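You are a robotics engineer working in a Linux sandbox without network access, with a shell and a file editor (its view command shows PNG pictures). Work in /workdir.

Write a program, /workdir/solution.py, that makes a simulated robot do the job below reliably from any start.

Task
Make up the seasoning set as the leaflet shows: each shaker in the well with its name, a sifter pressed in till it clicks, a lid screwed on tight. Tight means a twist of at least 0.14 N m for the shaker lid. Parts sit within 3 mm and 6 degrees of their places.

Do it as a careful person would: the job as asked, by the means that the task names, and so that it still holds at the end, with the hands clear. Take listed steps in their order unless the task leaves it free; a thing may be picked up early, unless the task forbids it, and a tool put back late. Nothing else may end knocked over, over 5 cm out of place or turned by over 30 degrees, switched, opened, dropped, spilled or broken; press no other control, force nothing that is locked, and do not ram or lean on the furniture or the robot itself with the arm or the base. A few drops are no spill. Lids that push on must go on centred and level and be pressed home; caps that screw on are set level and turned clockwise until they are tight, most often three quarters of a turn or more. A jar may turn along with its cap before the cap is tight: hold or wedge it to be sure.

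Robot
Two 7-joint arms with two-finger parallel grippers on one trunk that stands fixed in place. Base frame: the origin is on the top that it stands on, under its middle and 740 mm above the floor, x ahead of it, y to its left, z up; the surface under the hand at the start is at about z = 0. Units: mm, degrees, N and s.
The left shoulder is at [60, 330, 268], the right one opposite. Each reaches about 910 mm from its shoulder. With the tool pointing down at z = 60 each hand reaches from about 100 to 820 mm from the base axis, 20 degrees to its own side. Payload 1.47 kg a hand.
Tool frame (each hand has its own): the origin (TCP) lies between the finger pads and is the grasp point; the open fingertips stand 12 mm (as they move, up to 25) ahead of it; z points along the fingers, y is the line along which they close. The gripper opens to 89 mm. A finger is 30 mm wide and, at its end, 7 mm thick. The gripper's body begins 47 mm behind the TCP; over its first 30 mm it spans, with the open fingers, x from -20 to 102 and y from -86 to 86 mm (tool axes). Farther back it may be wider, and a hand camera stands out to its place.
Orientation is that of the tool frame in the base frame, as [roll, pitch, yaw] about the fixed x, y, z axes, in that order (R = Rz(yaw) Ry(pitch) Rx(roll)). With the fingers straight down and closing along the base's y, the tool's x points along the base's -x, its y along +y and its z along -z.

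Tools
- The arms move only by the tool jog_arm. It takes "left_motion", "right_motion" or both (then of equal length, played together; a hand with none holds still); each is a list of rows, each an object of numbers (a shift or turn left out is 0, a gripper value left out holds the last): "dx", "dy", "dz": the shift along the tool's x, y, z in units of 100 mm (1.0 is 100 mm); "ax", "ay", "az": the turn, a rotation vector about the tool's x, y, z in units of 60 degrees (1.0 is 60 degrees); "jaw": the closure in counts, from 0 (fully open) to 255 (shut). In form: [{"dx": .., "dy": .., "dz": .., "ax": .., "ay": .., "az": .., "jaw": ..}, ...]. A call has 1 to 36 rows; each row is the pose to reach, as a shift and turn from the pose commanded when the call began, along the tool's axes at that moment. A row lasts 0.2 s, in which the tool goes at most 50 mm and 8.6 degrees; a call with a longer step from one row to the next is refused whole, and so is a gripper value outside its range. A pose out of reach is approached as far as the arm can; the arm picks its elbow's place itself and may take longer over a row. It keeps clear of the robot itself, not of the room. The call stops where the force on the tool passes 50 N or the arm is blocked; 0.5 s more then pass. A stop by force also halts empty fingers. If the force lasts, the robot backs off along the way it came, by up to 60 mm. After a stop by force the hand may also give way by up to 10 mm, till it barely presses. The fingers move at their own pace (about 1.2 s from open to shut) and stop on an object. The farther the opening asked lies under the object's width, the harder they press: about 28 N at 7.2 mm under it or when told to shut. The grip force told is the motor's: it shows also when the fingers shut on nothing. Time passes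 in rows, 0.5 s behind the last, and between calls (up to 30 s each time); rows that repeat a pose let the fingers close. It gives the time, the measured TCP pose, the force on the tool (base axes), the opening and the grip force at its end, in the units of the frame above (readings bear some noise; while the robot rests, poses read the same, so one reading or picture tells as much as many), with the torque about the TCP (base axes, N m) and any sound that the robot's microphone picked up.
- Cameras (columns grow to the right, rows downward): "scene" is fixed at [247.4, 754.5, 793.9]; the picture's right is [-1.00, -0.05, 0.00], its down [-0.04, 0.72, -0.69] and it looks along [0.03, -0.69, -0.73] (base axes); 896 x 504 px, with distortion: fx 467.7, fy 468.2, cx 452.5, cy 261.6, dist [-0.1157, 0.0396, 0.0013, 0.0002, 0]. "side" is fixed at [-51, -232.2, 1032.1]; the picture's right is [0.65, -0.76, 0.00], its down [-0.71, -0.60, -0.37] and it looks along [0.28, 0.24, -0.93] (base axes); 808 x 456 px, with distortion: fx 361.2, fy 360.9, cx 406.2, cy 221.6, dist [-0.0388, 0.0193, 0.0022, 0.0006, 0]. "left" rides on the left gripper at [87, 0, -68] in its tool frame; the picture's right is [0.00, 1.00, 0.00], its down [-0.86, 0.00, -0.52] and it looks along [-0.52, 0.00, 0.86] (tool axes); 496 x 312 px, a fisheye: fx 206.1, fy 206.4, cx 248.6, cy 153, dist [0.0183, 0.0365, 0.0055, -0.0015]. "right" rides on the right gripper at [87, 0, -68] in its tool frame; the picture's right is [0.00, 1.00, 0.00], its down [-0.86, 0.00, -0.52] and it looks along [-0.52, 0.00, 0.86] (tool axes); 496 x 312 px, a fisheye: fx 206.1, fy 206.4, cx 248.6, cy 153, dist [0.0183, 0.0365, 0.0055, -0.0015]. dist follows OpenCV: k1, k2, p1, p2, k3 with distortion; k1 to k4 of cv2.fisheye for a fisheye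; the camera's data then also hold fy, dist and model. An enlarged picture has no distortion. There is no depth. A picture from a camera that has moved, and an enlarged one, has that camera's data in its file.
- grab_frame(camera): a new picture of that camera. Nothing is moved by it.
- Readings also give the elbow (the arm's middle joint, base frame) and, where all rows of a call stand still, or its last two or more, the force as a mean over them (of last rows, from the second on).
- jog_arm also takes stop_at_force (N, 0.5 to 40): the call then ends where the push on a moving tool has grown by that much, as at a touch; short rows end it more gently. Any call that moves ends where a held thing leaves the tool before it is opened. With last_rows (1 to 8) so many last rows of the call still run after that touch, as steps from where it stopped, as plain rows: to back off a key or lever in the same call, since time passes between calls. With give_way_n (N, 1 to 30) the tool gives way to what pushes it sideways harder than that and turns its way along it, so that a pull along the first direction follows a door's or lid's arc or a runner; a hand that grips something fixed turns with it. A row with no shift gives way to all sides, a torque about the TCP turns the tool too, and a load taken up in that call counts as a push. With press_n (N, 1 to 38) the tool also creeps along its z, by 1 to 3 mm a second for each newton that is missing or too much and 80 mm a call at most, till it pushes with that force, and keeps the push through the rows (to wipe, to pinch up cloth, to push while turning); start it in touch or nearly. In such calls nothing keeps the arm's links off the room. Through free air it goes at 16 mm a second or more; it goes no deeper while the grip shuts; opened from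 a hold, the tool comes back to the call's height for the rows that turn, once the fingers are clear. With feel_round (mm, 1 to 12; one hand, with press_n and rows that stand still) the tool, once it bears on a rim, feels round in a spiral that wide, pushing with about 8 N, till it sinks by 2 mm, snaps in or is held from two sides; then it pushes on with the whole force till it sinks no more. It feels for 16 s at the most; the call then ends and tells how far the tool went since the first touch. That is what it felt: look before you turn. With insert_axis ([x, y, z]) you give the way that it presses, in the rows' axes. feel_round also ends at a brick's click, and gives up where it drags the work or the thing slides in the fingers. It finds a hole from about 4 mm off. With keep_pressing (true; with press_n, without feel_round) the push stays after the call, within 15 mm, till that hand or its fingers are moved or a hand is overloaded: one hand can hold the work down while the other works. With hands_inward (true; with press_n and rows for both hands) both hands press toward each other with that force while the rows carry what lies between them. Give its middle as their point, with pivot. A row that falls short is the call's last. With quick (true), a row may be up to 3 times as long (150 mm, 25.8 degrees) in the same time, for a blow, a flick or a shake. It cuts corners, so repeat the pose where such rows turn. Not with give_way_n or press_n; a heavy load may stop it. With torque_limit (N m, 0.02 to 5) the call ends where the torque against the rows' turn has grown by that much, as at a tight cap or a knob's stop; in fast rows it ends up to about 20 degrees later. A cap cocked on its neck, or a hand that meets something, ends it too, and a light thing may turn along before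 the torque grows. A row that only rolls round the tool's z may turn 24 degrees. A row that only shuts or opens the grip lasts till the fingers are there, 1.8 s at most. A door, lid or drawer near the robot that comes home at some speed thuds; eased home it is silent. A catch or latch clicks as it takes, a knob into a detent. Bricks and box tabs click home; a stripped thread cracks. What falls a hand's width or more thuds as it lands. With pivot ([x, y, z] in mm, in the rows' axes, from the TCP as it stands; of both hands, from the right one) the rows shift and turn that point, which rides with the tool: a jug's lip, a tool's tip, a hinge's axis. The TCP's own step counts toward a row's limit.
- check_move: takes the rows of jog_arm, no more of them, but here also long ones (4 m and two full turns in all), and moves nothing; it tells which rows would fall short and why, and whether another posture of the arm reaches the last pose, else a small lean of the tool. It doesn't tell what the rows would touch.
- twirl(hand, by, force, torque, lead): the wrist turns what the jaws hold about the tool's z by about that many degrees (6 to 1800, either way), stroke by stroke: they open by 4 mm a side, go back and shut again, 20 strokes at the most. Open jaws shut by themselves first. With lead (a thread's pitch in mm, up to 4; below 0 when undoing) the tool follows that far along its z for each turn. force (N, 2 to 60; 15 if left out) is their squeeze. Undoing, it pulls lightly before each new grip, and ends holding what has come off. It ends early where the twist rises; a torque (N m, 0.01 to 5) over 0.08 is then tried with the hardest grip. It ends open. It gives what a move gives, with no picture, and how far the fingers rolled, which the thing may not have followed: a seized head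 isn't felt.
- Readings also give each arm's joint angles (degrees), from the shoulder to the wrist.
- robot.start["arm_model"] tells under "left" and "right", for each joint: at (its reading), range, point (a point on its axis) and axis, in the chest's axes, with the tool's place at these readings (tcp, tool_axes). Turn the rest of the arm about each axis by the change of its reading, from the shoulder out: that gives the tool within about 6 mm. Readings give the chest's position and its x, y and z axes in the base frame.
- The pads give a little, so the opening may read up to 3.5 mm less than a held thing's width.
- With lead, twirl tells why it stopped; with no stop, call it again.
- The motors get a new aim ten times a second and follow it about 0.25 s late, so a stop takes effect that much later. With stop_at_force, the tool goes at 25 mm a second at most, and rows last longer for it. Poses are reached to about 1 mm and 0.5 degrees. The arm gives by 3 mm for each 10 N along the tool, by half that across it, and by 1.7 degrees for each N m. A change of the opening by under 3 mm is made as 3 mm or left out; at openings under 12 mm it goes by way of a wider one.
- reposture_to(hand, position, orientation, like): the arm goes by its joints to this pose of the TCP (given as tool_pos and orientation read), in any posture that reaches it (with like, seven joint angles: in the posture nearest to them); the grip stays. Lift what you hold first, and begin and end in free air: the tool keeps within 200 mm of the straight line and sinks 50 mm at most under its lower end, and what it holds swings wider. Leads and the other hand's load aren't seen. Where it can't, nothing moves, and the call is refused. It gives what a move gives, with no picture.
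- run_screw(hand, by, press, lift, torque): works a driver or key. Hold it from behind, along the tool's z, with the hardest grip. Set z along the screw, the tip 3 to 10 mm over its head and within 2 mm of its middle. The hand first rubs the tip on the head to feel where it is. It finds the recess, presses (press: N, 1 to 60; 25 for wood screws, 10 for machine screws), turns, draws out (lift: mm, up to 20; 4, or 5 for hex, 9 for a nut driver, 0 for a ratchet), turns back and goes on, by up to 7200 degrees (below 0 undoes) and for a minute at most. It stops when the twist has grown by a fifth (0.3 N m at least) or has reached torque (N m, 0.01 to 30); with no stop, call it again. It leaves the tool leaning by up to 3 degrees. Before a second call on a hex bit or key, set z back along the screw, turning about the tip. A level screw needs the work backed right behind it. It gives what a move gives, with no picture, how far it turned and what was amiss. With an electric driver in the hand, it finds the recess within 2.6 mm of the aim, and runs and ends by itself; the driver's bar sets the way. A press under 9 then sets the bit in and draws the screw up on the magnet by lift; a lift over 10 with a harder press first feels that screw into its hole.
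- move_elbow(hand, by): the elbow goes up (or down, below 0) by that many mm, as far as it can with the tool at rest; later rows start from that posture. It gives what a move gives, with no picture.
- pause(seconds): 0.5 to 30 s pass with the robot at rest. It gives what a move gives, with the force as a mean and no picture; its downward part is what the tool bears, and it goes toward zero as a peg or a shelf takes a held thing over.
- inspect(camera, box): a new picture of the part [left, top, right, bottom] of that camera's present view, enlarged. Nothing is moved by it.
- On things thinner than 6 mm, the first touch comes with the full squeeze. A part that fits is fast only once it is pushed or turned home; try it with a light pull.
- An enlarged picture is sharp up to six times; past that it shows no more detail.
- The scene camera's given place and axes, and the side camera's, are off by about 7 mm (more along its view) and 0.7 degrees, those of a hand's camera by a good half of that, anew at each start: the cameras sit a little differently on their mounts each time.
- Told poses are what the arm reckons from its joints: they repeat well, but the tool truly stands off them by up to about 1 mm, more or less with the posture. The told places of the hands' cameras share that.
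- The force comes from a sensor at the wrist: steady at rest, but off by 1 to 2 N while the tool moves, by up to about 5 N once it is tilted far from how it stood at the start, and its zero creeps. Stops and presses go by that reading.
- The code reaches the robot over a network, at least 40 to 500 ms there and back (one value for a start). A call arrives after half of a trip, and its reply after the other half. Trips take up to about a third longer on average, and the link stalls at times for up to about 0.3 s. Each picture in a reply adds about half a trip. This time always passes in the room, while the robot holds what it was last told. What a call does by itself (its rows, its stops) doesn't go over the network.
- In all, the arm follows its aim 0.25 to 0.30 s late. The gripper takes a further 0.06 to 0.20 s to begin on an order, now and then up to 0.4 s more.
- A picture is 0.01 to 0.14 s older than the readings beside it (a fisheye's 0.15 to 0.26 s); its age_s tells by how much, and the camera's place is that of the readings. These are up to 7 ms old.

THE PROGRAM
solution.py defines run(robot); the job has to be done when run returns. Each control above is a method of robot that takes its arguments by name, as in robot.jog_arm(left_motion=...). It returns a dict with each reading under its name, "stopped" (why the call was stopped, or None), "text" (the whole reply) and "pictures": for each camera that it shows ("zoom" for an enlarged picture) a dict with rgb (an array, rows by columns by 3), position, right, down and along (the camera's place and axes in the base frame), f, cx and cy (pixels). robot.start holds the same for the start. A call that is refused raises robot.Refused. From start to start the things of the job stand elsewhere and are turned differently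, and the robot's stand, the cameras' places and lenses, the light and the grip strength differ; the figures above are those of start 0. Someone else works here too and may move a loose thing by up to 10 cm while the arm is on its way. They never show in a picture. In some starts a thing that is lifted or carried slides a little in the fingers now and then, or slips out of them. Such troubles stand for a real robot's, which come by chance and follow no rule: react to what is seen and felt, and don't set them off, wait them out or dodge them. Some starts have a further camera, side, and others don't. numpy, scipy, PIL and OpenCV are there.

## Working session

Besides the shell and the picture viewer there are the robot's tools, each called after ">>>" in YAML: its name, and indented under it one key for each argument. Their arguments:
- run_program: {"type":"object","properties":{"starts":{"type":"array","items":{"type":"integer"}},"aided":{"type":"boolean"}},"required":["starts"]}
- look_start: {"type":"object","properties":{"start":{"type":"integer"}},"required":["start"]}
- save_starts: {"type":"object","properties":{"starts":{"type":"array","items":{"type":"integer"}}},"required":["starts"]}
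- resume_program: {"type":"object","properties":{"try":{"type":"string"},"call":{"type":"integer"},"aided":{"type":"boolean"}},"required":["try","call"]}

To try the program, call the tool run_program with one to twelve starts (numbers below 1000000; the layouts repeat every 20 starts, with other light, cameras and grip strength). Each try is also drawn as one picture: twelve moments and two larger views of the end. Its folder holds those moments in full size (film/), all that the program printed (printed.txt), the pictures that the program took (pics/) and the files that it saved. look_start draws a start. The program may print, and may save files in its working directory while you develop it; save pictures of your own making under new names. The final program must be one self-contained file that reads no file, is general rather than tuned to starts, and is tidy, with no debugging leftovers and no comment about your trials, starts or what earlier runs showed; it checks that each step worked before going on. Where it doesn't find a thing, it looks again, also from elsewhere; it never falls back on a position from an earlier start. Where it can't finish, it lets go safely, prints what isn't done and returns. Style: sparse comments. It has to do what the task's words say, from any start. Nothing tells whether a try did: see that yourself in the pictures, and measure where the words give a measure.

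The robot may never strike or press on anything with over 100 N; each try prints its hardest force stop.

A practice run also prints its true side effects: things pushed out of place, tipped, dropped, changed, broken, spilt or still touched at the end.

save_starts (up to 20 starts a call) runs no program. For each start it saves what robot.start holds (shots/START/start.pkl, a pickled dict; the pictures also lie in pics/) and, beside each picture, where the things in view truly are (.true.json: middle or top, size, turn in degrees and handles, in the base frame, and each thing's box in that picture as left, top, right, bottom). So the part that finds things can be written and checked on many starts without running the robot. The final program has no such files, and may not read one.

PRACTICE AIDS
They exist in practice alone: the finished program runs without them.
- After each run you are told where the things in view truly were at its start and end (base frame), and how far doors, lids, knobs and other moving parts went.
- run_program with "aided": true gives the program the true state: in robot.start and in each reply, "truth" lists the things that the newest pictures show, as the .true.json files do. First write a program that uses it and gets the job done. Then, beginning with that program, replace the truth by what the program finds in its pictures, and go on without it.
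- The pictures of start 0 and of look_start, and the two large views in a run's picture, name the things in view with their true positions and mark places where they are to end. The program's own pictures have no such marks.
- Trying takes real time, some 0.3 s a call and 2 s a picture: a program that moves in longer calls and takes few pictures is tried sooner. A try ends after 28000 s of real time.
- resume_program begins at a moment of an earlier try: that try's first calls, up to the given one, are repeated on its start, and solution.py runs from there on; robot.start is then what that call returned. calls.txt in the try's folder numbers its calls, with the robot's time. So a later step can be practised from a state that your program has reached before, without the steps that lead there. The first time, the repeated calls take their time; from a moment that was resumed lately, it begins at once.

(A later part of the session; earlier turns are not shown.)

```bash
cd /workdir/dev && cat p0_geom.py p1_arm.py
```

```text
"""Makes up the seasoning set: shakers into their wells, sifters pressed in, lids screwed on."""
import functools
import heapq
import itertools
import re
from collections import namedtuple

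import cv2
import numpy as np
from scipy.optimize import linear_sum_assignment
from scipy.spatial.transform import Rotation

UP = np.array([0.0, 0.0, 1.0])
FLIP = np.diag([1.0, -1.0, -1.0])
SPICES = ('garlic', 'paprika', 'basil', 'pepper')

# Sizes in mm. A thing's frame has its origin in the middle and z along its axis.
SIZE = {'shaker': (42, 42, 72), 'sifter': (34, 34, 11), 'lid': (42, 42, 20), 'neck': (34, 34, 0), 'block': (304, 96, 30),
        'leaflet': (420, 4, 297), 'lid board': (220, 220, 10), 'shaker board': (190, 190, 10)}
ROUND = ('sifter', 'lid', 'post')
WELL_X, WELL_Y, WELL_WIDTH, WELL_FLOOR = (-112.5, -37.5, 37.5, 112.5), 12.0, 44.0, 10.0
BOARD_TOP = 10.0
LEAFLET_LEAN = 27.0
NECK_WIDTH, NECK_TOP = 34.0, WELL_FLOOR + 72
SIFTER_TOP = NECK_TOP + 4
LID_TOP = NECK_TOP + 8
THREAD_PITCH, LID_TORQUE = 4.0, 0.25

CAMERA_AT = np.array([87.0, 0.0, -68.0])
CAMERA_AXES = np.array([[0, 1, 0], [-0.8557, 0, -0.5175], [-0.5175, 0, 0.8557]])
OPEN, AJAR = 89.0, 54.0
CLEARANCE = 16.0


class Trouble(Exception):
    """A step did not work out."""


class Slipped(Trouble):
    """A held thing has left the fingers."""

    def __init__(self, part):
        super().__init__(f'the {part.name} has slipped out of the fingers')
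        self.part = part


# ---------------------------------------------------------------- geometry

def rv(degrees):
    return Rotation.from_rotvec(degrees, degrees=True).as_matrix()


def rotvec(R):
    return Rotation.from_matrix(R).as_rotvec(degrees=True)


def ry(a):
    c, s = np.cos(a), np.sin(a)
    o = np.zeros_like(c)
    return np.stack([c, o, s, o, o + 1, o, -s, o, c], -1).reshape(np.shape(c) + (3, 3))


def rz(a):
    c, s = np.cos(a), np.sin(a)
    o = np.zeros_like(c)
    return np.stack([c, -s, o, s, c, o, o, o, o + 1], -1).reshape(np.shape(c) + (3, 3))


def yawed(degrees):
    return rz(np.radians(degrees))


def wrap(angle, period=360):
    return (angle + period / 2) % period - period / 2


def unit(v):
    return v / (np.linalg.norm(v, axis=-1, keepdims=True) + 1e-12)


def bearing(v):
    return np.degrees(np.arctan2(v[1], v[0]))


def at_height(p, z):
    return np.array([p[0], p[1], z], float)


def lean_of(axis):
    """The rotation vector that takes the vertical to an axis."""
    across = np.cross(UP, axis)
    return unit(across) * np.degrees(np.arctan2(np.linalg.norm(across), axis[2]))


def facing(heading, pitch=0.0):
    """Fingers down, the camera's side toward heading; pitch swings the fingers to that side."""
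    return yawed(heading) @ FLIP @ ry(np.radians(pitch))


def heading_and_lean(R):
    lean = lean_of(-R[:, 2])
    return bearing(rv(-lean) @ R[:, 0]), lean


def lattice(low, high, step):
    """Points on the faces of a box."""
    ticks = [np.linspace(a, b, int(np.ceil(abs(b - a) / step)) + 1) for a, b in zip(low, high)]
    points = np.stack(np.meshgrid(*ticks, indexing='ij'), -1).reshape(-1, 3)
    return points[(np.isclose(points, low) | np.isclose(points, high)).any(1)]


class Thing:
    def __init__(self, kind, p, R=np.eye(3), size=None, name=None):
        self.kind, self.name = kind, name or kind
        self.p, self.R = np.array(p, float), np.array(R, float)
        self.half = np.array(SIZE[kind] if size is None else size, float) / 2
        self.score = self.match = 0.0

    def moved(self, p, R=None):
        return Thing(self.kind, p, self.R if R is None else R, 2 * self.half, self.name)

    def place(self, points):
        return np.asarray(points, float) @ self.R.T + self.p

    def outline(self, margin=0.0, step=14):
        """Points on the thing's surface, or a margin outside it."""
        points = lattice(-self.half - margin, self.half + margin, step)
        if self.kind in ROUND:
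            points[:, :2] = unit(points[:, :2]) * np.abs(points[:, :2]).max(1, keepdims=True)
        return self.place(points)

    @property
    def tilt(self):
        return np.degrees(np.arccos(np.clip(self.R[2, 2], -1, 1)))

    @property
    def yaw(self):
        return bearing(self.R[:, 0])

    def distance(self, points):
        """Signed distance of points from the thing."""
        local = (points - self.p) @ self.R
        if self.kind in ROUND:
            return box_distance(np.stack([np.hypot(local[..., 0], local[..., 1]), local[..., 2]], -1), self.half[1:])
        return box_distance(local, self.half)

    def hides(self, points, eye):
        """Whether the thing's box lies between the eye and each point."""
        start, way = (eye - self.p) @ self.R, (points - eye) @ self.R
        way = np.where(np.abs(way) < 1e-6, 1e-6, way)
        a, b = (-self.half - start) / way, (self.half - start) / way
        enter, leave = np.minimum(a, b).max(-1), np.maximum(a, b).min(-1)
        return (enter < leave) & (enter < 0.99) & (leave > 0)


TABLE = Thing('table', (300, 0, -50), size=(3000, 3000, 100))


def box_distance(local, half):
    out = np.abs(local) - half
    return np.linalg.norm(np.maximum(out, 0), axis=-1) + np.minimum(out.max(-1), 0)


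def tip_reach(width):
    """How far the fingertips stand ahead of the TCP: the fingers swing on 55 mm links."""
    return np.sqrt(55 ** 2 - (width / 2 - 9) ** 2) - 30


def finger_boxes(width):
    y, z = width / 2, tip_reach(width)
    boxes = [((-15, y, z - 9), (15, y + 7, z)), ((-15, y, z - 42), (15, y + 13.5, z - 9)),
             ((-15, y, z - 58), (15, y + 22, z - 42)), ((-15, y, z - 90), (15, y + 43, z - 58))]
    return boxes + [((a[0], -b[1], a[2]), (b[0], -a[1], b[2])) for a, b in boxes]


HAND_BODY = np.vstack([lattice(*box, 22) for box in (
    ((-22, -52, -77), (22, 52, -47)), ((-42, -55, -150), (42, 55, -77)), ((-68, -25, -170), (-42, 25, -95)),
    ((66, -20, -92), (104, 20, -47)), ((42, -10, -125), (66, 10, -75)), ((-48, -48, -290), (48, 48, -150)))])


@functools.lru_cache(64)
def hand_points(width):
    return np.vstack([HAND_BODY] + [lattice(*box, 8 if box[1][2] > 0 else 16) for box in finger_boxes(width)])


def gap(points, obstacles):
    """The least distance of some points from a list of things."""
    low, high = points.min(0), points.max(0)
    near = [t for t in obstacles if (np.maximum(low - t.p, t.p - high) < np.abs(t.R) @ t.half + 40).all()]
    return min([40.0] + [t.distance(points).min() for t in near])


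# ---------------------------------------------------------------- arms

class Chain:
    """Closed-form kinematics of one arm, from the model that the robot tells."""

    def __init__(self, model, chest):
        points = np.array(model['point'] + [model['tcp']], float)
        axes = np.array(model['axis'], float)
        for j, angle in enumerate(model['at']):
            back = rv(-angle * axes[j] / np.linalg.norm(axes[j]))
            points[j + 1:] = (points[j + 1:] - points[j]) @ back.T + points[j]
            axes[j + 1:] = axes[j + 1:] @ back.T
        self.sign = np.sign(axes[:, 1] + axes[:, 2])
        self.limits = np.array(model['range'], float)
        self.shoulder = points[0] + chest
        self.upper, self.fore, self.hand = np.diff(points[[0, 3, 5, 7]], axis=0) * [1, 0, 1]

    def postures(self, p, R):
        """All postures (degrees) that reach a pose, with three points at the elbow and three more along the forearm."""
        q7 = np.radians(np.arange(-174.0, 175, 2))
        R6 = R @ np.diag([-1.0, -1, 1]) @ rz(-q7)
        reach = p - R6 @ self.hand - self.shoulder
        a, b = np.linalg.norm(self.upper), np.linalg.norm(self.fore)
        with np.errstate(invalid='ignore'):
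            bend = np.arccos(((reach ** 2).sum(1) - a * a - b * b) / (2 * a * b))
            q4 = bend + np.arctan2(*self.upper[::2]) - np.arctan2(*self.fore[::2])
            v = ry(-q4) @ self.upper + self.fore
            u = np.einsum('nji,nj->ni', R6, reach)
            q5 = np.arcsin(-u[:, 1] / v[:, 0])
        q4, q7, u, v, R6 = (np.concatenate([x, x]) for x in (q4, q7, u, v, R6))
        q5 = np.r_[q5, np.pi - q5]
        q6 = np.arctan2(v[:, 0] * np.cos(q5), v[:, 2]) - np.arctan2(u[:, 0], u[:, 2])
        R4 = R6 @ ry(-q6) @ rz(-q5)
        R3 = R4 @ ry(-q4)
        q1 = np.arctan2(R3[:, 1, 2], R3[:, 0, 2])
        q2 = np.arccos(np.clip(R3[:, 2, 2], -1, 1))
        q3 = np.arctan2(R3[:, 2, 1], -R3[:, 2, 0])
        q = np.degrees(np.c_[q1, q2, q3, q4, q5, q6, q7])
        q = np.r_[q, q * [1, -1, 1, 1, 1, 1, 1] + [180, 0, 180, 0, 0, 0, 0]] * self.sign
        q[:, [0, 2, 4, 5]] = wrap(q[:, [0, 2, 4, 5]])
        elbow = self.shoulder + R3 @ self.upper
        forearm = [elbow + R4 @ (self.fore * (1, 1, share)) for share in (0, 0.5, 0.75, 1)]
        outline = np.stack([elbow, elbow - R3[:, :, 0] * self.upper[0], *forearm], 1)
        outline = np.r_[outline, outline]
        ok = ((q > self.limits[:, 0]) & (q < self.limits[:, 1])).all(1)
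        return q[ok], outline[ok]

    def rated(self, p, R):
        """Postures for a pose and their costs: elbow up, joints off their ends, links clear of wall, pole and shoulder."""
        q, outline = self.postures(p, R)
        margin = np.minimum(q - self.limits[:, 0], self.limits[:, 1] - q)
        margin[:, 3] = 2 * np.minimum(q[:, 3] - 30, margin[:, 3])
        sideways = np.abs((outline[:, 0] - self.shoulder) @ unit(np.cross(UP, p - self.shoulder)))
        outward = -outline[:, :3, 1].min(1) - 330
        hand = np.broadcast_to(p - np.outer((60, 130, 200), R[:, 2]), (len(q), 3, 3))
        links = (np.concatenate([outline[:, 3:], hand], 1) - self.shoulder) @ yawed(self.sign[0] * q[:, 0])
        room = np.minimum(np.linalg.norm(np.abs(links) - (0, 70, 0), axis=2).min(1) - 124,
                          np.linalg.norm(outline[:, :, :2], axis=2).min(1) - 75)
        cost = ((np.clip(30 - margin, 0, None) ** 2).sum(1) / 100 + (sideways / 130) ** 2 + (q[:, 2] / 120) ** 2
                + (q[:, 4] / 120) ** 2 + (np.clip(outward - 45, 0, None) / 15) ** 2 + (np.clip(20 - room, 0, None) / 10) ** 2)
        ok = (outline[:, 0, 2] > 290) & (outward < 85) & (room > 0) & (margin.min(1) > 4) & (np.abs(q[:, 4]) < 120)
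        return q[ok], cost[ok]

    def strain(self, p, R):
        crossing = max(-p[1] * np.sign(self.shoulder[1]) - 130, 0) / 25
        return min(self.rated(p, R)[1], default=np.inf) + crossing

    def easiest(self, p, R):
        q, cost = self.rated(p, R)
        return q[cost.argmin()]

    def roll(self, q):
        """How far the hand is rolled clockwise from having its camera outward."""
        return self.sign[6] * q[6]

    def follow(self, poses, start=None):
        """The cheapest run of postures through some poses, and its cost; the arm never swings over to another posture."""
        layers = [] if start is None else [(np.array([start]), np.zeros(1), None)]
        for p, R in poses:
            q, cost = self.rated(p, R)
            came = None
            if layers and len(q):
                before, spent, _ = layers[-1]
                change = q[:, None] - before
                total = spent + (change ** 2) @ [0.3, 1, 0.3, 1, 1, 1, 0.2] / 40 ** 2
                total += ((change[..., 0] + change[..., 2]) / 40) ** 2
                slope = np.sin(np.radians(np.maximum(np.abs(q[:, None, 1]), np.abs(before[:, 1]))))
                swing = np.abs(change[..., [0, 2]]).max(-1) * slope
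                total[(swing > 35) | (np.abs(change[..., [1, 3, 4, 5]]).max(-1) > 60)] = np.inf
                came = total.argmin(1)
                cost = cost + total.min(1)
            if not np.isfinite(cost).any():
                return None, np.inf
            layers.append((q, cost, came))
        index, run = layers[-1][1].argmin(), []
        for q, _, came in layers[::-1][:len(poses)]:
            run.append(q[index])
            index = came[index] if came is not None else 0
        return run[::-1], layers[-1][1].min()


class Arm:
    def __init__(self, robot, side, readings):
        self.robot, self.side, self.readings = robot, side, readings
        self.chain = Chain(robot.start['arm_model'][side], np.array(robot.start['chest position']))
        self.lens = robot.start['pictures'][side]
        self.mount = np.zeros(6)
        self.load = None  # the held thing, in the tool's frame
        self.gripped = 0.0  # the opening at which it was taken
        self.faults = 0  # tries that have failed with this grip; infinite if it is of no use
        self.heard = ''

    @property
    def p(self):
        return np.array(self.readings[self.side + '_tool_pos'], float)

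    @property
    def R(self):
        return Rotation.from_euler('xyz', self.readings[self.side + '_orientation'], degrees=True).as_matrix()

    @property
    def joints(self):
        return np.array(self.readings[self.side + '_joint angles'], float)

    @property
    def width(self):
        return self.readings[self.side + '_gripper_width']

    @property
    def held(self):
        return self.load.moved(self.p + self.R @ self.load.p, self.R @ self.load.R)

    def call(self, control, **arguments):
        try:
            reply = getattr(self.robot, control)(**arguments)
        except self.robot.Refused as refusal:
            raise Trouble(f'{control} was refused: {refusal}')
        self.readings.update(reply)
        self.heard += ' '.join(re.findall('heard:.*', reply['text']))
        if self.load is None:
            return reply
        if 'left the tool' in (reply['stopped'] or ''):
            self.rest()
        if self.width < 0.65 * self.gripped:
            lost, self.load = self.held, None
            raise Slipped(lost)
        if self.load.kind == 'shaker' and self.width < NECK_WIDTH + 4 and self.faults < np.inf:
            self.load.p -= 32 * self.load.R[:, 2]
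            self.faults = np.inf
            raise Trouble(f'the {self.load.name} hangs by its neck')
        return reply

    def jog(self, rows, **options):
        return self.call('jog_arm', **{self.side + '_motion': rows}, **options)

    def line(self, p, R, step, **options):
        shift, turn = self.R.T @ (p - self.p), rotvec(self.R.T @ R)
        count = int(np.clip(np.ceil(max(np.linalg.norm(shift) / step, np.linalg.norm(turn) / 6)), 1, 36))
        whole = np.r_[shift / 100, turn / 60]
        return self.jog([dict(zip(('dx', 'dy', 'dz', 'ax', 'ay', 'az'), (whole * (i + 1) / count).tolist()))
                         for i in range(count)], **options)

    def glide(self, p, R=None):
        """A straight move through free air."""
        R = self.R if R is None else R
        for _ in range(2):
            stopped = self.line(p, R, 14)['stopped']
            if stopped:
                raise Trouble(stopped)
            if np.linalg.norm(self.p - p) < 4:
                return
        raise Trouble(f'the {self.side} arm fell short')

    def feel(self, p, force, step=2.0):
        """A slow straight move that ends at a touch; tells whether it did."""
        return bool(self.line(p, self.R, step, stop_at_force=force)['stopped'])

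    def settle(self, p, R, slack=0.25):
        """Works off the last millimetre."""
        for k in range(10):
            miss, turn = p - self.p, rotvec(R @ self.R.T)
            if max(np.linalg.norm(miss * (1, 1, 0.3)), 0.6 * np.linalg.norm(turn)) < slack + 0.06 * k:
                break
            self.line(self.p + 0.6 * miss, rv(0.6 * turn) @ self.R, 5)

    def grip(self, width):
        self.jog([{'jaw': float(np.clip(255 * (1 - width / OPEN), 0, 255))}])

    def release(self):
        self.load = None
        self.grip(self.width + 11)

    def rest(self):
        self.call('pause', seconds=0.5)

    def shape(self):
        return np.vstack([hand_points(self.width)] + ([] if self.load is None else [self.load.outline()]))

    def route(self, p, R, height, arc, haste):
        """Poses from here to a goal: up, across at a height (straight, or round the shoulder), down."""
        shoulder = self.chain.shoulder
        (a0, lean0), (a1, lean1) = heading_and_lean(self.R), heading_and_lean(R)
        out0, out1 = (self.p - shoulder)[:2], (p - shoulder)[:2]
        b0, b1 = bearing(out0), bearing(out1)
        guess0, guess1 = b0 - self.chain.roll(self.joints), b1 - self.chain.roll(self.chain.easiest(p, R))
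        a0, a1 = guess0 + wrap(a0 - guess0), guess1 + wrap(a1 - guess1)
        z0, z1 = max(height, self.p[2]), max(height, p[2])
        turns = max(abs(a1 - a0) / 100, np.linalg.norm(lean1 - lean0) / 20) * (1 + abs(haste))
        count = int(np.ceil(max(np.linalg.norm(out1 - out0) / 130, abs(b1 - b0) / 25, turns, abs(z1 - z0) / 130, 1)))
        poses = [(at_height(self.p, z0), self.R)] if z0 > self.p[2] + 3 else []
        for t in np.arange(1, count + 1) / count:
            out, turned_by = out0 + t * (out1 - out0), np.clip(t + haste * min(t, 1 - t), 0, 1)
            if arc:
                radius = (1 - t) * np.linalg.norm(out0) + t * np.linalg.norm(out1)
                out = yawed(b0 + t * (b1 - b0))[:2, 0] * radius
            poses.append((at_height(shoulder[:2] + out, z0 + t * (z1 - z0)),
                          rv(lean0 + turned_by * (lean1 - lean0)) @ facing(a0 + turned_by * (a1 - a0))))
        return poses + [(p, R)] * int(z1 > p[2] + 1)

    def clears(self, poses, obstacles):
        """Whether a route keeps its distance; near its ends it only has to come no closer than they are."""
        shape, poses = self.shape(), [(self.p, self.R)] + poses
        ends = [(p, min(gap(shape @ R.T + p, obstacles) - 1, CLEARANCE)) for p, R in (poses[0], poses[-1])]
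        for (p0, R0), (p1, R1) in zip(poses, poses[1:]):
            turn = rotvec(R0.T @ R1)
            for t in np.arange(1, 7) / 6:
                p = p0 + t * (p1 - p0)
                needed = min(least + np.linalg.norm((p - end)[:2]) / 5 for end, least in ends)
                if gap(shape @ (R0 @ rv(t * turn)).T + p, obstacles) < min(needed, CLEARANCE):
                    return False
        return True

    def travel(self, p, R, obstacles, onward=()):
        """Goes to a pose through free air, arriving in a posture that suits the poses to follow."""
        p = np.array(p, float)
        if self.chain.strain(p, R) == np.inf:
            raise Trouble(f'the {self.side} arm cannot reach {p.round()}')
        lowest, ways = min(self.p[2], p[2]), []
        for height in [lowest] + [z for z in (110, 140, 175, 220, 270, 330) if z > lowest + 10]:
            for haste, arc in itertools.product((0, 1, -1), (True, False)):
                if haste and ways:
                    break
                poses = self.route(p, R, height, arc, haste)
                if self.clears(poses, obstacles):
                    run, cost = self.chain.follow(poses + list(onward), self.joints)
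                    ways += [] if run is None else [(cost / len(run) + height / 30, poses, run)]
            if any(way[0] < height / 30 + 2.5 for way in ways):
                break
        if not ways:
            raise Trouble(f'the {self.side} arm finds no way to {p.round()}')
        for (point, frame), q in zip(*min(ways, key=lambda way: way[0])[1:]):
            angles = Rotation.from_matrix(frame).as_euler('xyz', degrees=True)
            reply = self.call('reposture_to', hand=self.side, position=point.tolist(),
                              orientation=angles.tolist(), like=q.tolist())
            if reply['stopped']:
                self.rest()
                raise Trouble(reply['stopped'])
        self.rest()

    def picture(self, points):
        """An enlarged picture that takes in some points."""
        rays = (points - self.p - self.R @ CAMERA_AT) @ self.R @ CAMERA_AXES.T
        angle = np.arctan2(np.hypot(rays[:, 0], rays[:, 1]), rays[:, 2])[:, None]
        bent = angle * np.polyval([*self.lens['dist'][::-1], 1], angle ** 2)
        pixels = (self.lens['cx'], self.lens['cy']) + self.lens['f'] * bent * unit(rays[:, :2])
        box = np.clip(np.r_[pixels.min(0), pixels.max(0)], 0, np.tile(self.lens['rgb'].shape[1::-1], 2))
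        if min(box[2:] - box[:2]) < 15:
            raise Trouble(f'the place is out of the {self.side} camera\'s view')
        return self.zoom(box)

    def zoom(self, box):
        reply = self.call('inspect', camera=self.side, box=[int(v) for v in box])
        return View(reply['pictures']['zoom'], self, self.width)
```

```bash
cd /workdir/dev && cat p2_view.py p3_fit.py
```

```text
# ---------------------------------------------------------------- pictures

# Pictures are judged by three tints, from log colour: lightness, greyness (against wood) and greenness.
TINTS = np.array([[1 / 3, 1 / 3, 1 / 3], [-1, 0, 1], [-0.5, 1, -0.5]], np.float32)


class View:
    """A hand camera's enlarged picture; its pose follows the arm's present estimate of the camera's mount."""

    def __init__(self, picture, arm, width):
        self.picture, self.arm = picture, arm
        self.told = np.array([picture['right'], picture['down'], picture['along']], float)
        self.size = np.array(picture['rgb'].shape[1::-1])
        self.colours = [cv2.GaussianBlur(picture['rgb'].astype(np.float32), (0, 0), 0.7) + 4]
        for _ in range(5):
            self.colours.append(cv2.pyrDown(self.colours[-1]))
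        self.tinted = [np.log(level) @ TINTS.T for level in self.colours]
        tool = self.told.T @ CAMERA_AXES
        tcp = picture['position'] - tool @ CAMERA_AT
        self.fingers = [Thing('finger', tcp + tool @ np.add(a, b) / 2, tool, np.subtract(b, a) + 3)
                        for a, b in finger_boxes(width)]

    @property
    def position(self):
        return self.picture['position'] + self.arm.mount[:3] @ self.told

    @property
    def matrix(self):
        pic = self.picture
        lens = np.array([[pic['f'], 0, pic['cx']], [0, pic['f'], pic['cy']], [0, 0, 1]])
        return lens @ rv(self.arm.mount[3:]) @ self.told

    def project(self, points):
        return flatten((points - self.position) @ self.matrix.T)

    def scale(self, point):
        """Pixels for each mm at a point."""
        return self.picture['f'] / max((point - self.position) @ self.told[2], 20)

    def inside(self, pixels, border=2):
        return ((pixels > border) & (pixels < self.size - 1 - border)).all(-1)

    def sees(self, points, blockers=()):
        seen = self.inside(self.project(points))
        for thing in (*self.fingers, *blockers):
            seen &= ~thing.hides(points, self.position)
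        return seen


def flatten(rays):
    return rays[..., :2] / np.maximum(rays[..., 2:], 1)


def sample(levels, pixels, sigma):
    """A picture's values at some pixels, smoothed over about sigma pixels; NaN outside it."""
    level = int(np.clip(round(np.log2(sigma / 0.8)), 0, len(levels) - 1))
    where = (pixels.reshape(-1, 2) / 2 ** level).astype(np.float32)
    table = np.concatenate([where, np.zeros((256 - len(where) % 256, 2), np.float32)]).reshape(-1, 256, 2)
    values = cv2.remap(levels[level], table, None, cv2.INTER_LINEAR, borderValue=(np.nan,) * 4)
    return values.reshape(-1, 3)[:len(where)].reshape(pixels.shape[:-1] + (3,))
# ---------------------------------------------------------------- fitting things to pictures

# How the tints fall across a border, from its inner to its outer side; 1 is a clear border.
GREY, LIGHT, PALE, HOLE, BOARD, ANY = (0, 4, 0), (4, 0, 0), (2, 3, 0), (-3, 0, 0), (3, -1, 8), (0, 0, 0)
BORDER = np.dtype([('at', 'f4', 3), ('out', 'f4', 3), ('face', 'f4', 3), ('key', 'f4', 3), ('room', 'f4'), ('exact', '?')])


def straight(a, b, out, face, key, room, step, exact=True):
    """A border from a to b on a face; room is how far its two sides keep their looks."""
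    count = max(round(np.linalg.norm(np.subtract(b, a)) / step), 1)
    return np.array([(a + np.subtract(b, a) * (i + 0.5) / count, out, face, key, room, exact)
                     for i in range(count)], BORDER)


def circle(x, y, z, radius, key, room, count, slope=0):
    """A round border; with a slope it counts only on the side that is near the camera (or far, below 0)."""
    outs = rz(np.arange(count) * 2 * np.pi / count)[:, :, 0]
    return np.array([((x, y, z) + radius * out, out, unit(UP + slope * out), key, room, True) for out in outs], BORDER)


def hoop(z, radius, end, room, count):
    """The end of a round wall, as seen on that wall."""
    borders = circle(0, 0, z, radius, ANY, room, count)
    borders['face'], borders['out'] = borders['out'], end * UP
    return borders


def rectangle(x, y, z, length, width, key, room, step, corner=2):
    sides = []
    for turn, (a, b) in zip(rz(np.arange(4) * np.pi / 2), [(length / 2, width / 2), (width / 2, length / 2)] * 2):
        sides.append(straight(turn @ (a, corner - b, z) + (x, y, 0), turn @ (a, b - corner, z) + (x, y, 0),
                              turn[:, 0], UP, key, room, step))
    return np.concatenate(sides)


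def turned(borders, R):
    borders = borders.copy()
    for field in ('at', 'out', 'face'):
        borders[field] = borders[field] @ R.T
    return borders


def shaker_borders():
    front, side = np.array([1, 0, 0]), np.array([0, 1, 0])
    face = [straight((x, -15, z), (x, 15, z), out * UP, front, PALE, room, 4.5)
            for x, z, out, room in ((21.2, 10.2, 1, 3), (21.2, -1.9, -1, 3), (20.5, 15.8, -1, 4), (20.6, -30.6, 1, 3))]
    for s in (-1, 1):
        face += [straight((21.3, 16.05 * s, -1), (21.3, 16.05 * s, 9), s * side, front, PALE, 2, 3.4),
                 straight((20.5, 20 * s, -28), (20.5, 20 * s, 14), -s * side, front, PALE, 6, 8, False),
                 straight((0, 16.5 * s, 26), (0, 16.5 * s, 35), s * side, front, GREY, 6, 4, False)]
    face.append(straight((20, -17, 22), (20, 17, 22), front, UP, GREY, 6, 5, False))
    return np.concatenate([turned(np.concatenate(face), yawed(90 * k)) for k in range(4)]
                          + [circle(0, 0, 35.9, 17, PALE, 2, 24), circle(0, 0, 35.3, 13.65, np.negative(LIGHT), 2, 20)])


SIFTER_HOLES = np.concatenate([circle(x, y, 5.5, 1.8, HOLE, 1.8, 10)
                               for x, y, _ in [(0, 0, 0), *8 * rz(np.arange(6) * np.pi / 3)[:, :, 0]]])
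BORDERS = {
    'shaker': shaker_borders(),
    'lid': np.concatenate([circle(0, 0, 10, 19.65, ANY, 4, 48), hoop(9.1, 20.55, 1, 4, 48), hoop(-10, 20.7, -1, 4, 24),
                           turned(circle(0, 0, 10, 20.7, ANY, 3, 36), FLIP), turned(circle(0, 0, 10, 18.3, ANY, 2, 36), FLIP)]),
    'sifter': np.concatenate([circle(0, 0, 5.5, 16.4, ANY, 4, 36), hoop(1.5, 16.87, -1, 2, 24), SIFTER_HOLES, turned(SIFTER_HOLES, FLIP),
                              turned(circle(0, 0, -1.5, 16.8, ANY, 3, 36), FLIP), turned(circle(0, 0, 5.5, 12.6, ANY, 2, 24), FLIP)]),
    'lid board': rectangle(0, 0, 5, 220, 220, BOARD, 12, 10, 14),
    'shaker board': rectangle(0, 0, 5, 190, 190, BOARD, 12, 10, 14),
    'leaflet': np.concatenate([straight((-205, -2, -148.5), (205, -2, -148.5), -UP, (0, -1, 0), GREY, 16, 8)] + [
        straight((210 * s, -2, -145), (210 * s, -2, 30), (s, 0, 0), (0, -1, 0), GREY, 16, 8) for s in (-1, 1)]),
    'block': np.concatenate([rectangle(0, 0, 15, 304, 96, PALE, 12, 6)]
                            + [rectangle(x, WELL_Y, 15, WELL_WIDTH, WELL_WIDTH, np.negative(LIGHT), 12, 5) for x in WELL_X]),
}

# Caps in the fingers lie in shadow and in front of anything; so does a sifter in its shaker.
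CLOSE_BORDERS = {
    'shaker': BORDERS['shaker'],
    'neck': np.concatenate([circle(0, 0, 0, 13.4, ANY, 2, 48), circle(0, 0, 0, 17, ANY, 2, 48)]),
    'lid': np.concatenate([circle(0, 0, 10, 19.65, ANY, 3, 72), circle(0, 0, -10, 20.7, ANY, 4, 48, 50),
                           circle(0, 0, 8.9, 20.5, ANY, 1, 32, 50)]),
    'sifter': np.concatenate([circle(0, 0, 5.5, 16.25, ANY, 3, 48, -3.5), circle(0, 0, 1.5, 16.87, ANY, 2, 24, 50), SIFTER_HOLES]),
}


def clearness(fall, key):
    clear = sum(fall[..., k] * key[..., k] for k in range(3))
    return clear if key.any(-1).all() else np.where(key.any(-1), clear, 4 * np.linalg.norm(fall, axis=-1))


def agreement(borders, views, p, R, blur):
    """For many poses, how well the pictures show borders where a thing would have them, give or take blur mm."""
    blur = min(blur, borders['room'].max())
    step = borders['out'] * np.minimum(blur, borders['room'])[:, None]
    sides = np.concatenate([borders['at'] - step, borders['at'] + step]).astype(np.float32)
    sides = np.c_[sides, np.ones(len(sides), np.float32)]
    total = np.zeros(len(p))
    for view in views:
        near = view.inside(view.project(p), -np.linalg.norm(step + borders['at'], axis=1).max() * view.scale(p.mean(0)))
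        if not near.any():
            continue
        away = p[near] - view.position
        poses = (view.matrix @ np.concatenate([R[near], away[..., None]], 2)).astype(np.float32)
        u, v, depth = (poses[:, k] @ sides.T for k in range(3))
        depth = np.maximum(depth, 1)
        tints = sample(view.tinted, np.stack([u / depth, v / depth], -1), 0.45 * blur * view.scale(p[near].mean(0)))
        clear = clearness(tints[:, :len(borders)] - tints[:, len(borders):], borders['key'])
        eye = -np.einsum('nij,ni->nj', R[near], away).astype(np.float32)
        shown = (eye @ borders['face'].T - (borders['at'] * borders['face']).sum(1)) / np.linalg.norm(eye, axis=1)[:, None]
        total[near] += np.nansum(np.clip(3 * shown - 0.3, 0, 1) * (clear / (1 + np.abs(clear)) - 0.15), 1)
    return total / len(borders)


def search(thing, views, spread, blurs, borders=None, count=200, axes=np.eye(3)):
    """Moves a thing to where it agrees best with the pictures; spread is in mm and degrees, along the axes."""
    borders = BORDERS[thing.kind] if borders is None else borders
    random = np.random.default_rng(0)
    mean, root = np.zeros(6), np.diag(np.array(spread, float)) @ np.kron(np.eye(2), axes.T)
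    for blur in blurs:
        tries = mean + random.standard_normal((count, len(root))) @ root
        tries[0] = mean
        score = agreement(borders, views, thing.p + tries[:, :3], rv(tries[:, 3:]) @ thing.R, blur)
        best = tries[np.argsort(-score)[:count // 12]]
        root = np.vstack([(best - best.mean(0)) * 1.1 / np.sqrt(len(best)), 0.3 * np.linalg.qr(root)[1]])
        mean = best[:len(best) // 2].mean(0)
    found = thing.moved(thing.p + mean[:3], rv(mean[3:]) @ thing.R)
    found.score = score.max()
    return found


def sightings(view, thing, reach, blockers=(), borders=None):
    """Where a thing's borders lie in a picture, within reach mm: points, pixels, directions across, and clearness."""
    borders = BORDERS[thing.kind] if borders is None else borders
    points = thing.place(borders['at'])
    facing_us = (unit(view.position - points) * (borders['face'] @ thing.R.T)).sum(1)
    keep = borders['exact'] & (facing_us > 0.2) & view.sees(points, blockers)
    borders, points = borders[keep], points[keep]
    at, scale = view.project(points), view.scale(thing.p)
    along = unit(view.project(points + np.cross(borders['face'], borders['out']) @ thing.R.T) - at)
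    across = view.project(points + borders['out'] @ thing.R.T) - at
    across -= along * (across * along).sum(1, keepdims=True)
    span = np.maximum(np.minimum(reach * scale, 0.7 * borders['room'] * np.linalg.norm(across, axis=1)), 2.0)
    across = unit(across)
    sigma = max(reach * scale / 8, 1.0)
    ticks = np.linspace(-1, 1, 21)
    line = at[:, None] + across[:, None] * (span[:, None] * ticks)[..., None]
    inner, outer = (sum(sample(view.colours, line + (side * across + shift * along)[:, None] * sigma, sigma)
                        for shift in (-2, 0, 2)) for side in (-1.2, 1.2))
    fall = 3 * (inner - outer) / np.mean(inner + outer, 1, keepdims=True) @ TINTS.T
    clear = np.nan_to_num(clearness(fall, borders['key'][:, None]))
    peaks = (clear[:, 1:-1] >= clear[:, 2:]) & (clear[:, 1:-1] > clear[:, :-2])
    best = (clear[:, 1:-1] * peaks * np.exp(-ticks[1:-1] ** 2)).argmax(1)
    row = np.arange(len(best))
    a, b, c = (clear[row, best + k] for k in range(3))
    offset = (ticks[best + 1] + 0.1 * np.clip((a - c) / (2 * (a - 2 * b + c) - 1e-9), -1, 1)) * span
    return borders['at'], at + across * offset[:, None], across / scale, np.clip(2 * b - 0.2, 0, 1) * peaks[row, best]


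def misfit(view, thing, seen):
    local, pixels, across, _ = seen
    return ((view.project(thing.place(local)) - pixels) * across).sum(1)


def solve(misfits, weights, start, spread, tolerance):
    """Robust least squares, with each unknown held near zero by its spread."""
    x, spread = np.array(start, float), np.array(spread, float)
    free = np.flatnonzero(spread)
    for _ in range(5):
        r = misfits(x)
        J = np.array([(misfits(x + 0.01 * np.eye(len(x))[k]) - r) / 0.01 for k in free]).T.reshape(len(r), len(free))
        w = weights / (1 + (r / tolerance) ** 2) ** 2 / 0.4 ** 2
        hold = 1 / spread[free] ** 2
        x[free] -= np.linalg.solve(J.T * w @ J + np.diag(hold), J.T * w @ r + hold * x[free])
    return x


def fit(thing, views, spread, reaches=(2.5, 1.5, 1.0), blockers=(), borders=None, axes=np.eye(3)):
    """Lays a thing's borders onto those in the pictures. Its match is the share of them that is found in place."""
    def posed(x):
        return thing.moved(thing.p + axes @ x[:3], rv(axes @ x[3:]) @ thing.R)

    def misfits(x):
        return np.concatenate([misfit(view, posed(x), s) for view, s in zip(views, seen)])

    x = np.zeros(6)
    for reach in reaches:
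        seen = [sightings(view, posed(x), reach, blockers, borders) for view in views]
        weights = np.concatenate([s[3] for s in seen])
        x = solve(misfits, weights, x, spread, 0.6 * reach)
    found = posed(x)
    found.score = thing.score
    found.match = (weights * np.exp(-(misfits(x) / (0.6 * min(reach, 1))) ** 2)).sum() / max(len(weights), 20)
    return found


def calibrate(arm, views, block):
    """Finds how a hand's camera sits on its mount from several pictures of the block; gives the block's place."""
    def misfits(x):
        arm.mount = x[:6]
        posed = [block.moved(block.p + x[6:9] + slack[:3], yawed(x[9]) @ block.R @ rv(slack[3:])) for slack in x[10:].reshape(-1, 6)]
        return np.concatenate([misfit(*each) for each in zip(views, posed, seen)])

    seen, matches = [], []
    for view in views:
        alone = search(block, [view], (6, 6, 5, 0, 0, 1.5), (8, 6, 4, 3, 2, 1.5))
        alone = fit(alone, [view], (9, 9, 9, 1, 1, 3), (3, 2, 1.2))
        seen.append(sightings(view, alone, 1.2))
        matches.append(alone.match)
    # Besides the mount and the block, each picture has a little slack: the arm stands off its told poses.
    spread = (3, 3, 3, 0.35, 0.35, 0.35, 20, 20, 0, 5) + (0.4, 0.4, 0.4, 1, 0.15, 0.04) * len(views)
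    x = np.r_[arm.mount, np.zeros(len(spread) - 6)]
    for tolerance in (20, 3, 1):
        x = solve(misfits, np.concatenate([s[3] * (match > 0.5) for s, match in zip(seen, matches)]), x, spread, tolerance)
    arm.mount = x[:6]
    block = block.moved(block.p + x[6:9], yawed(x[9]) @ block.R)
    block.match = np.median(matches)
    return block
```

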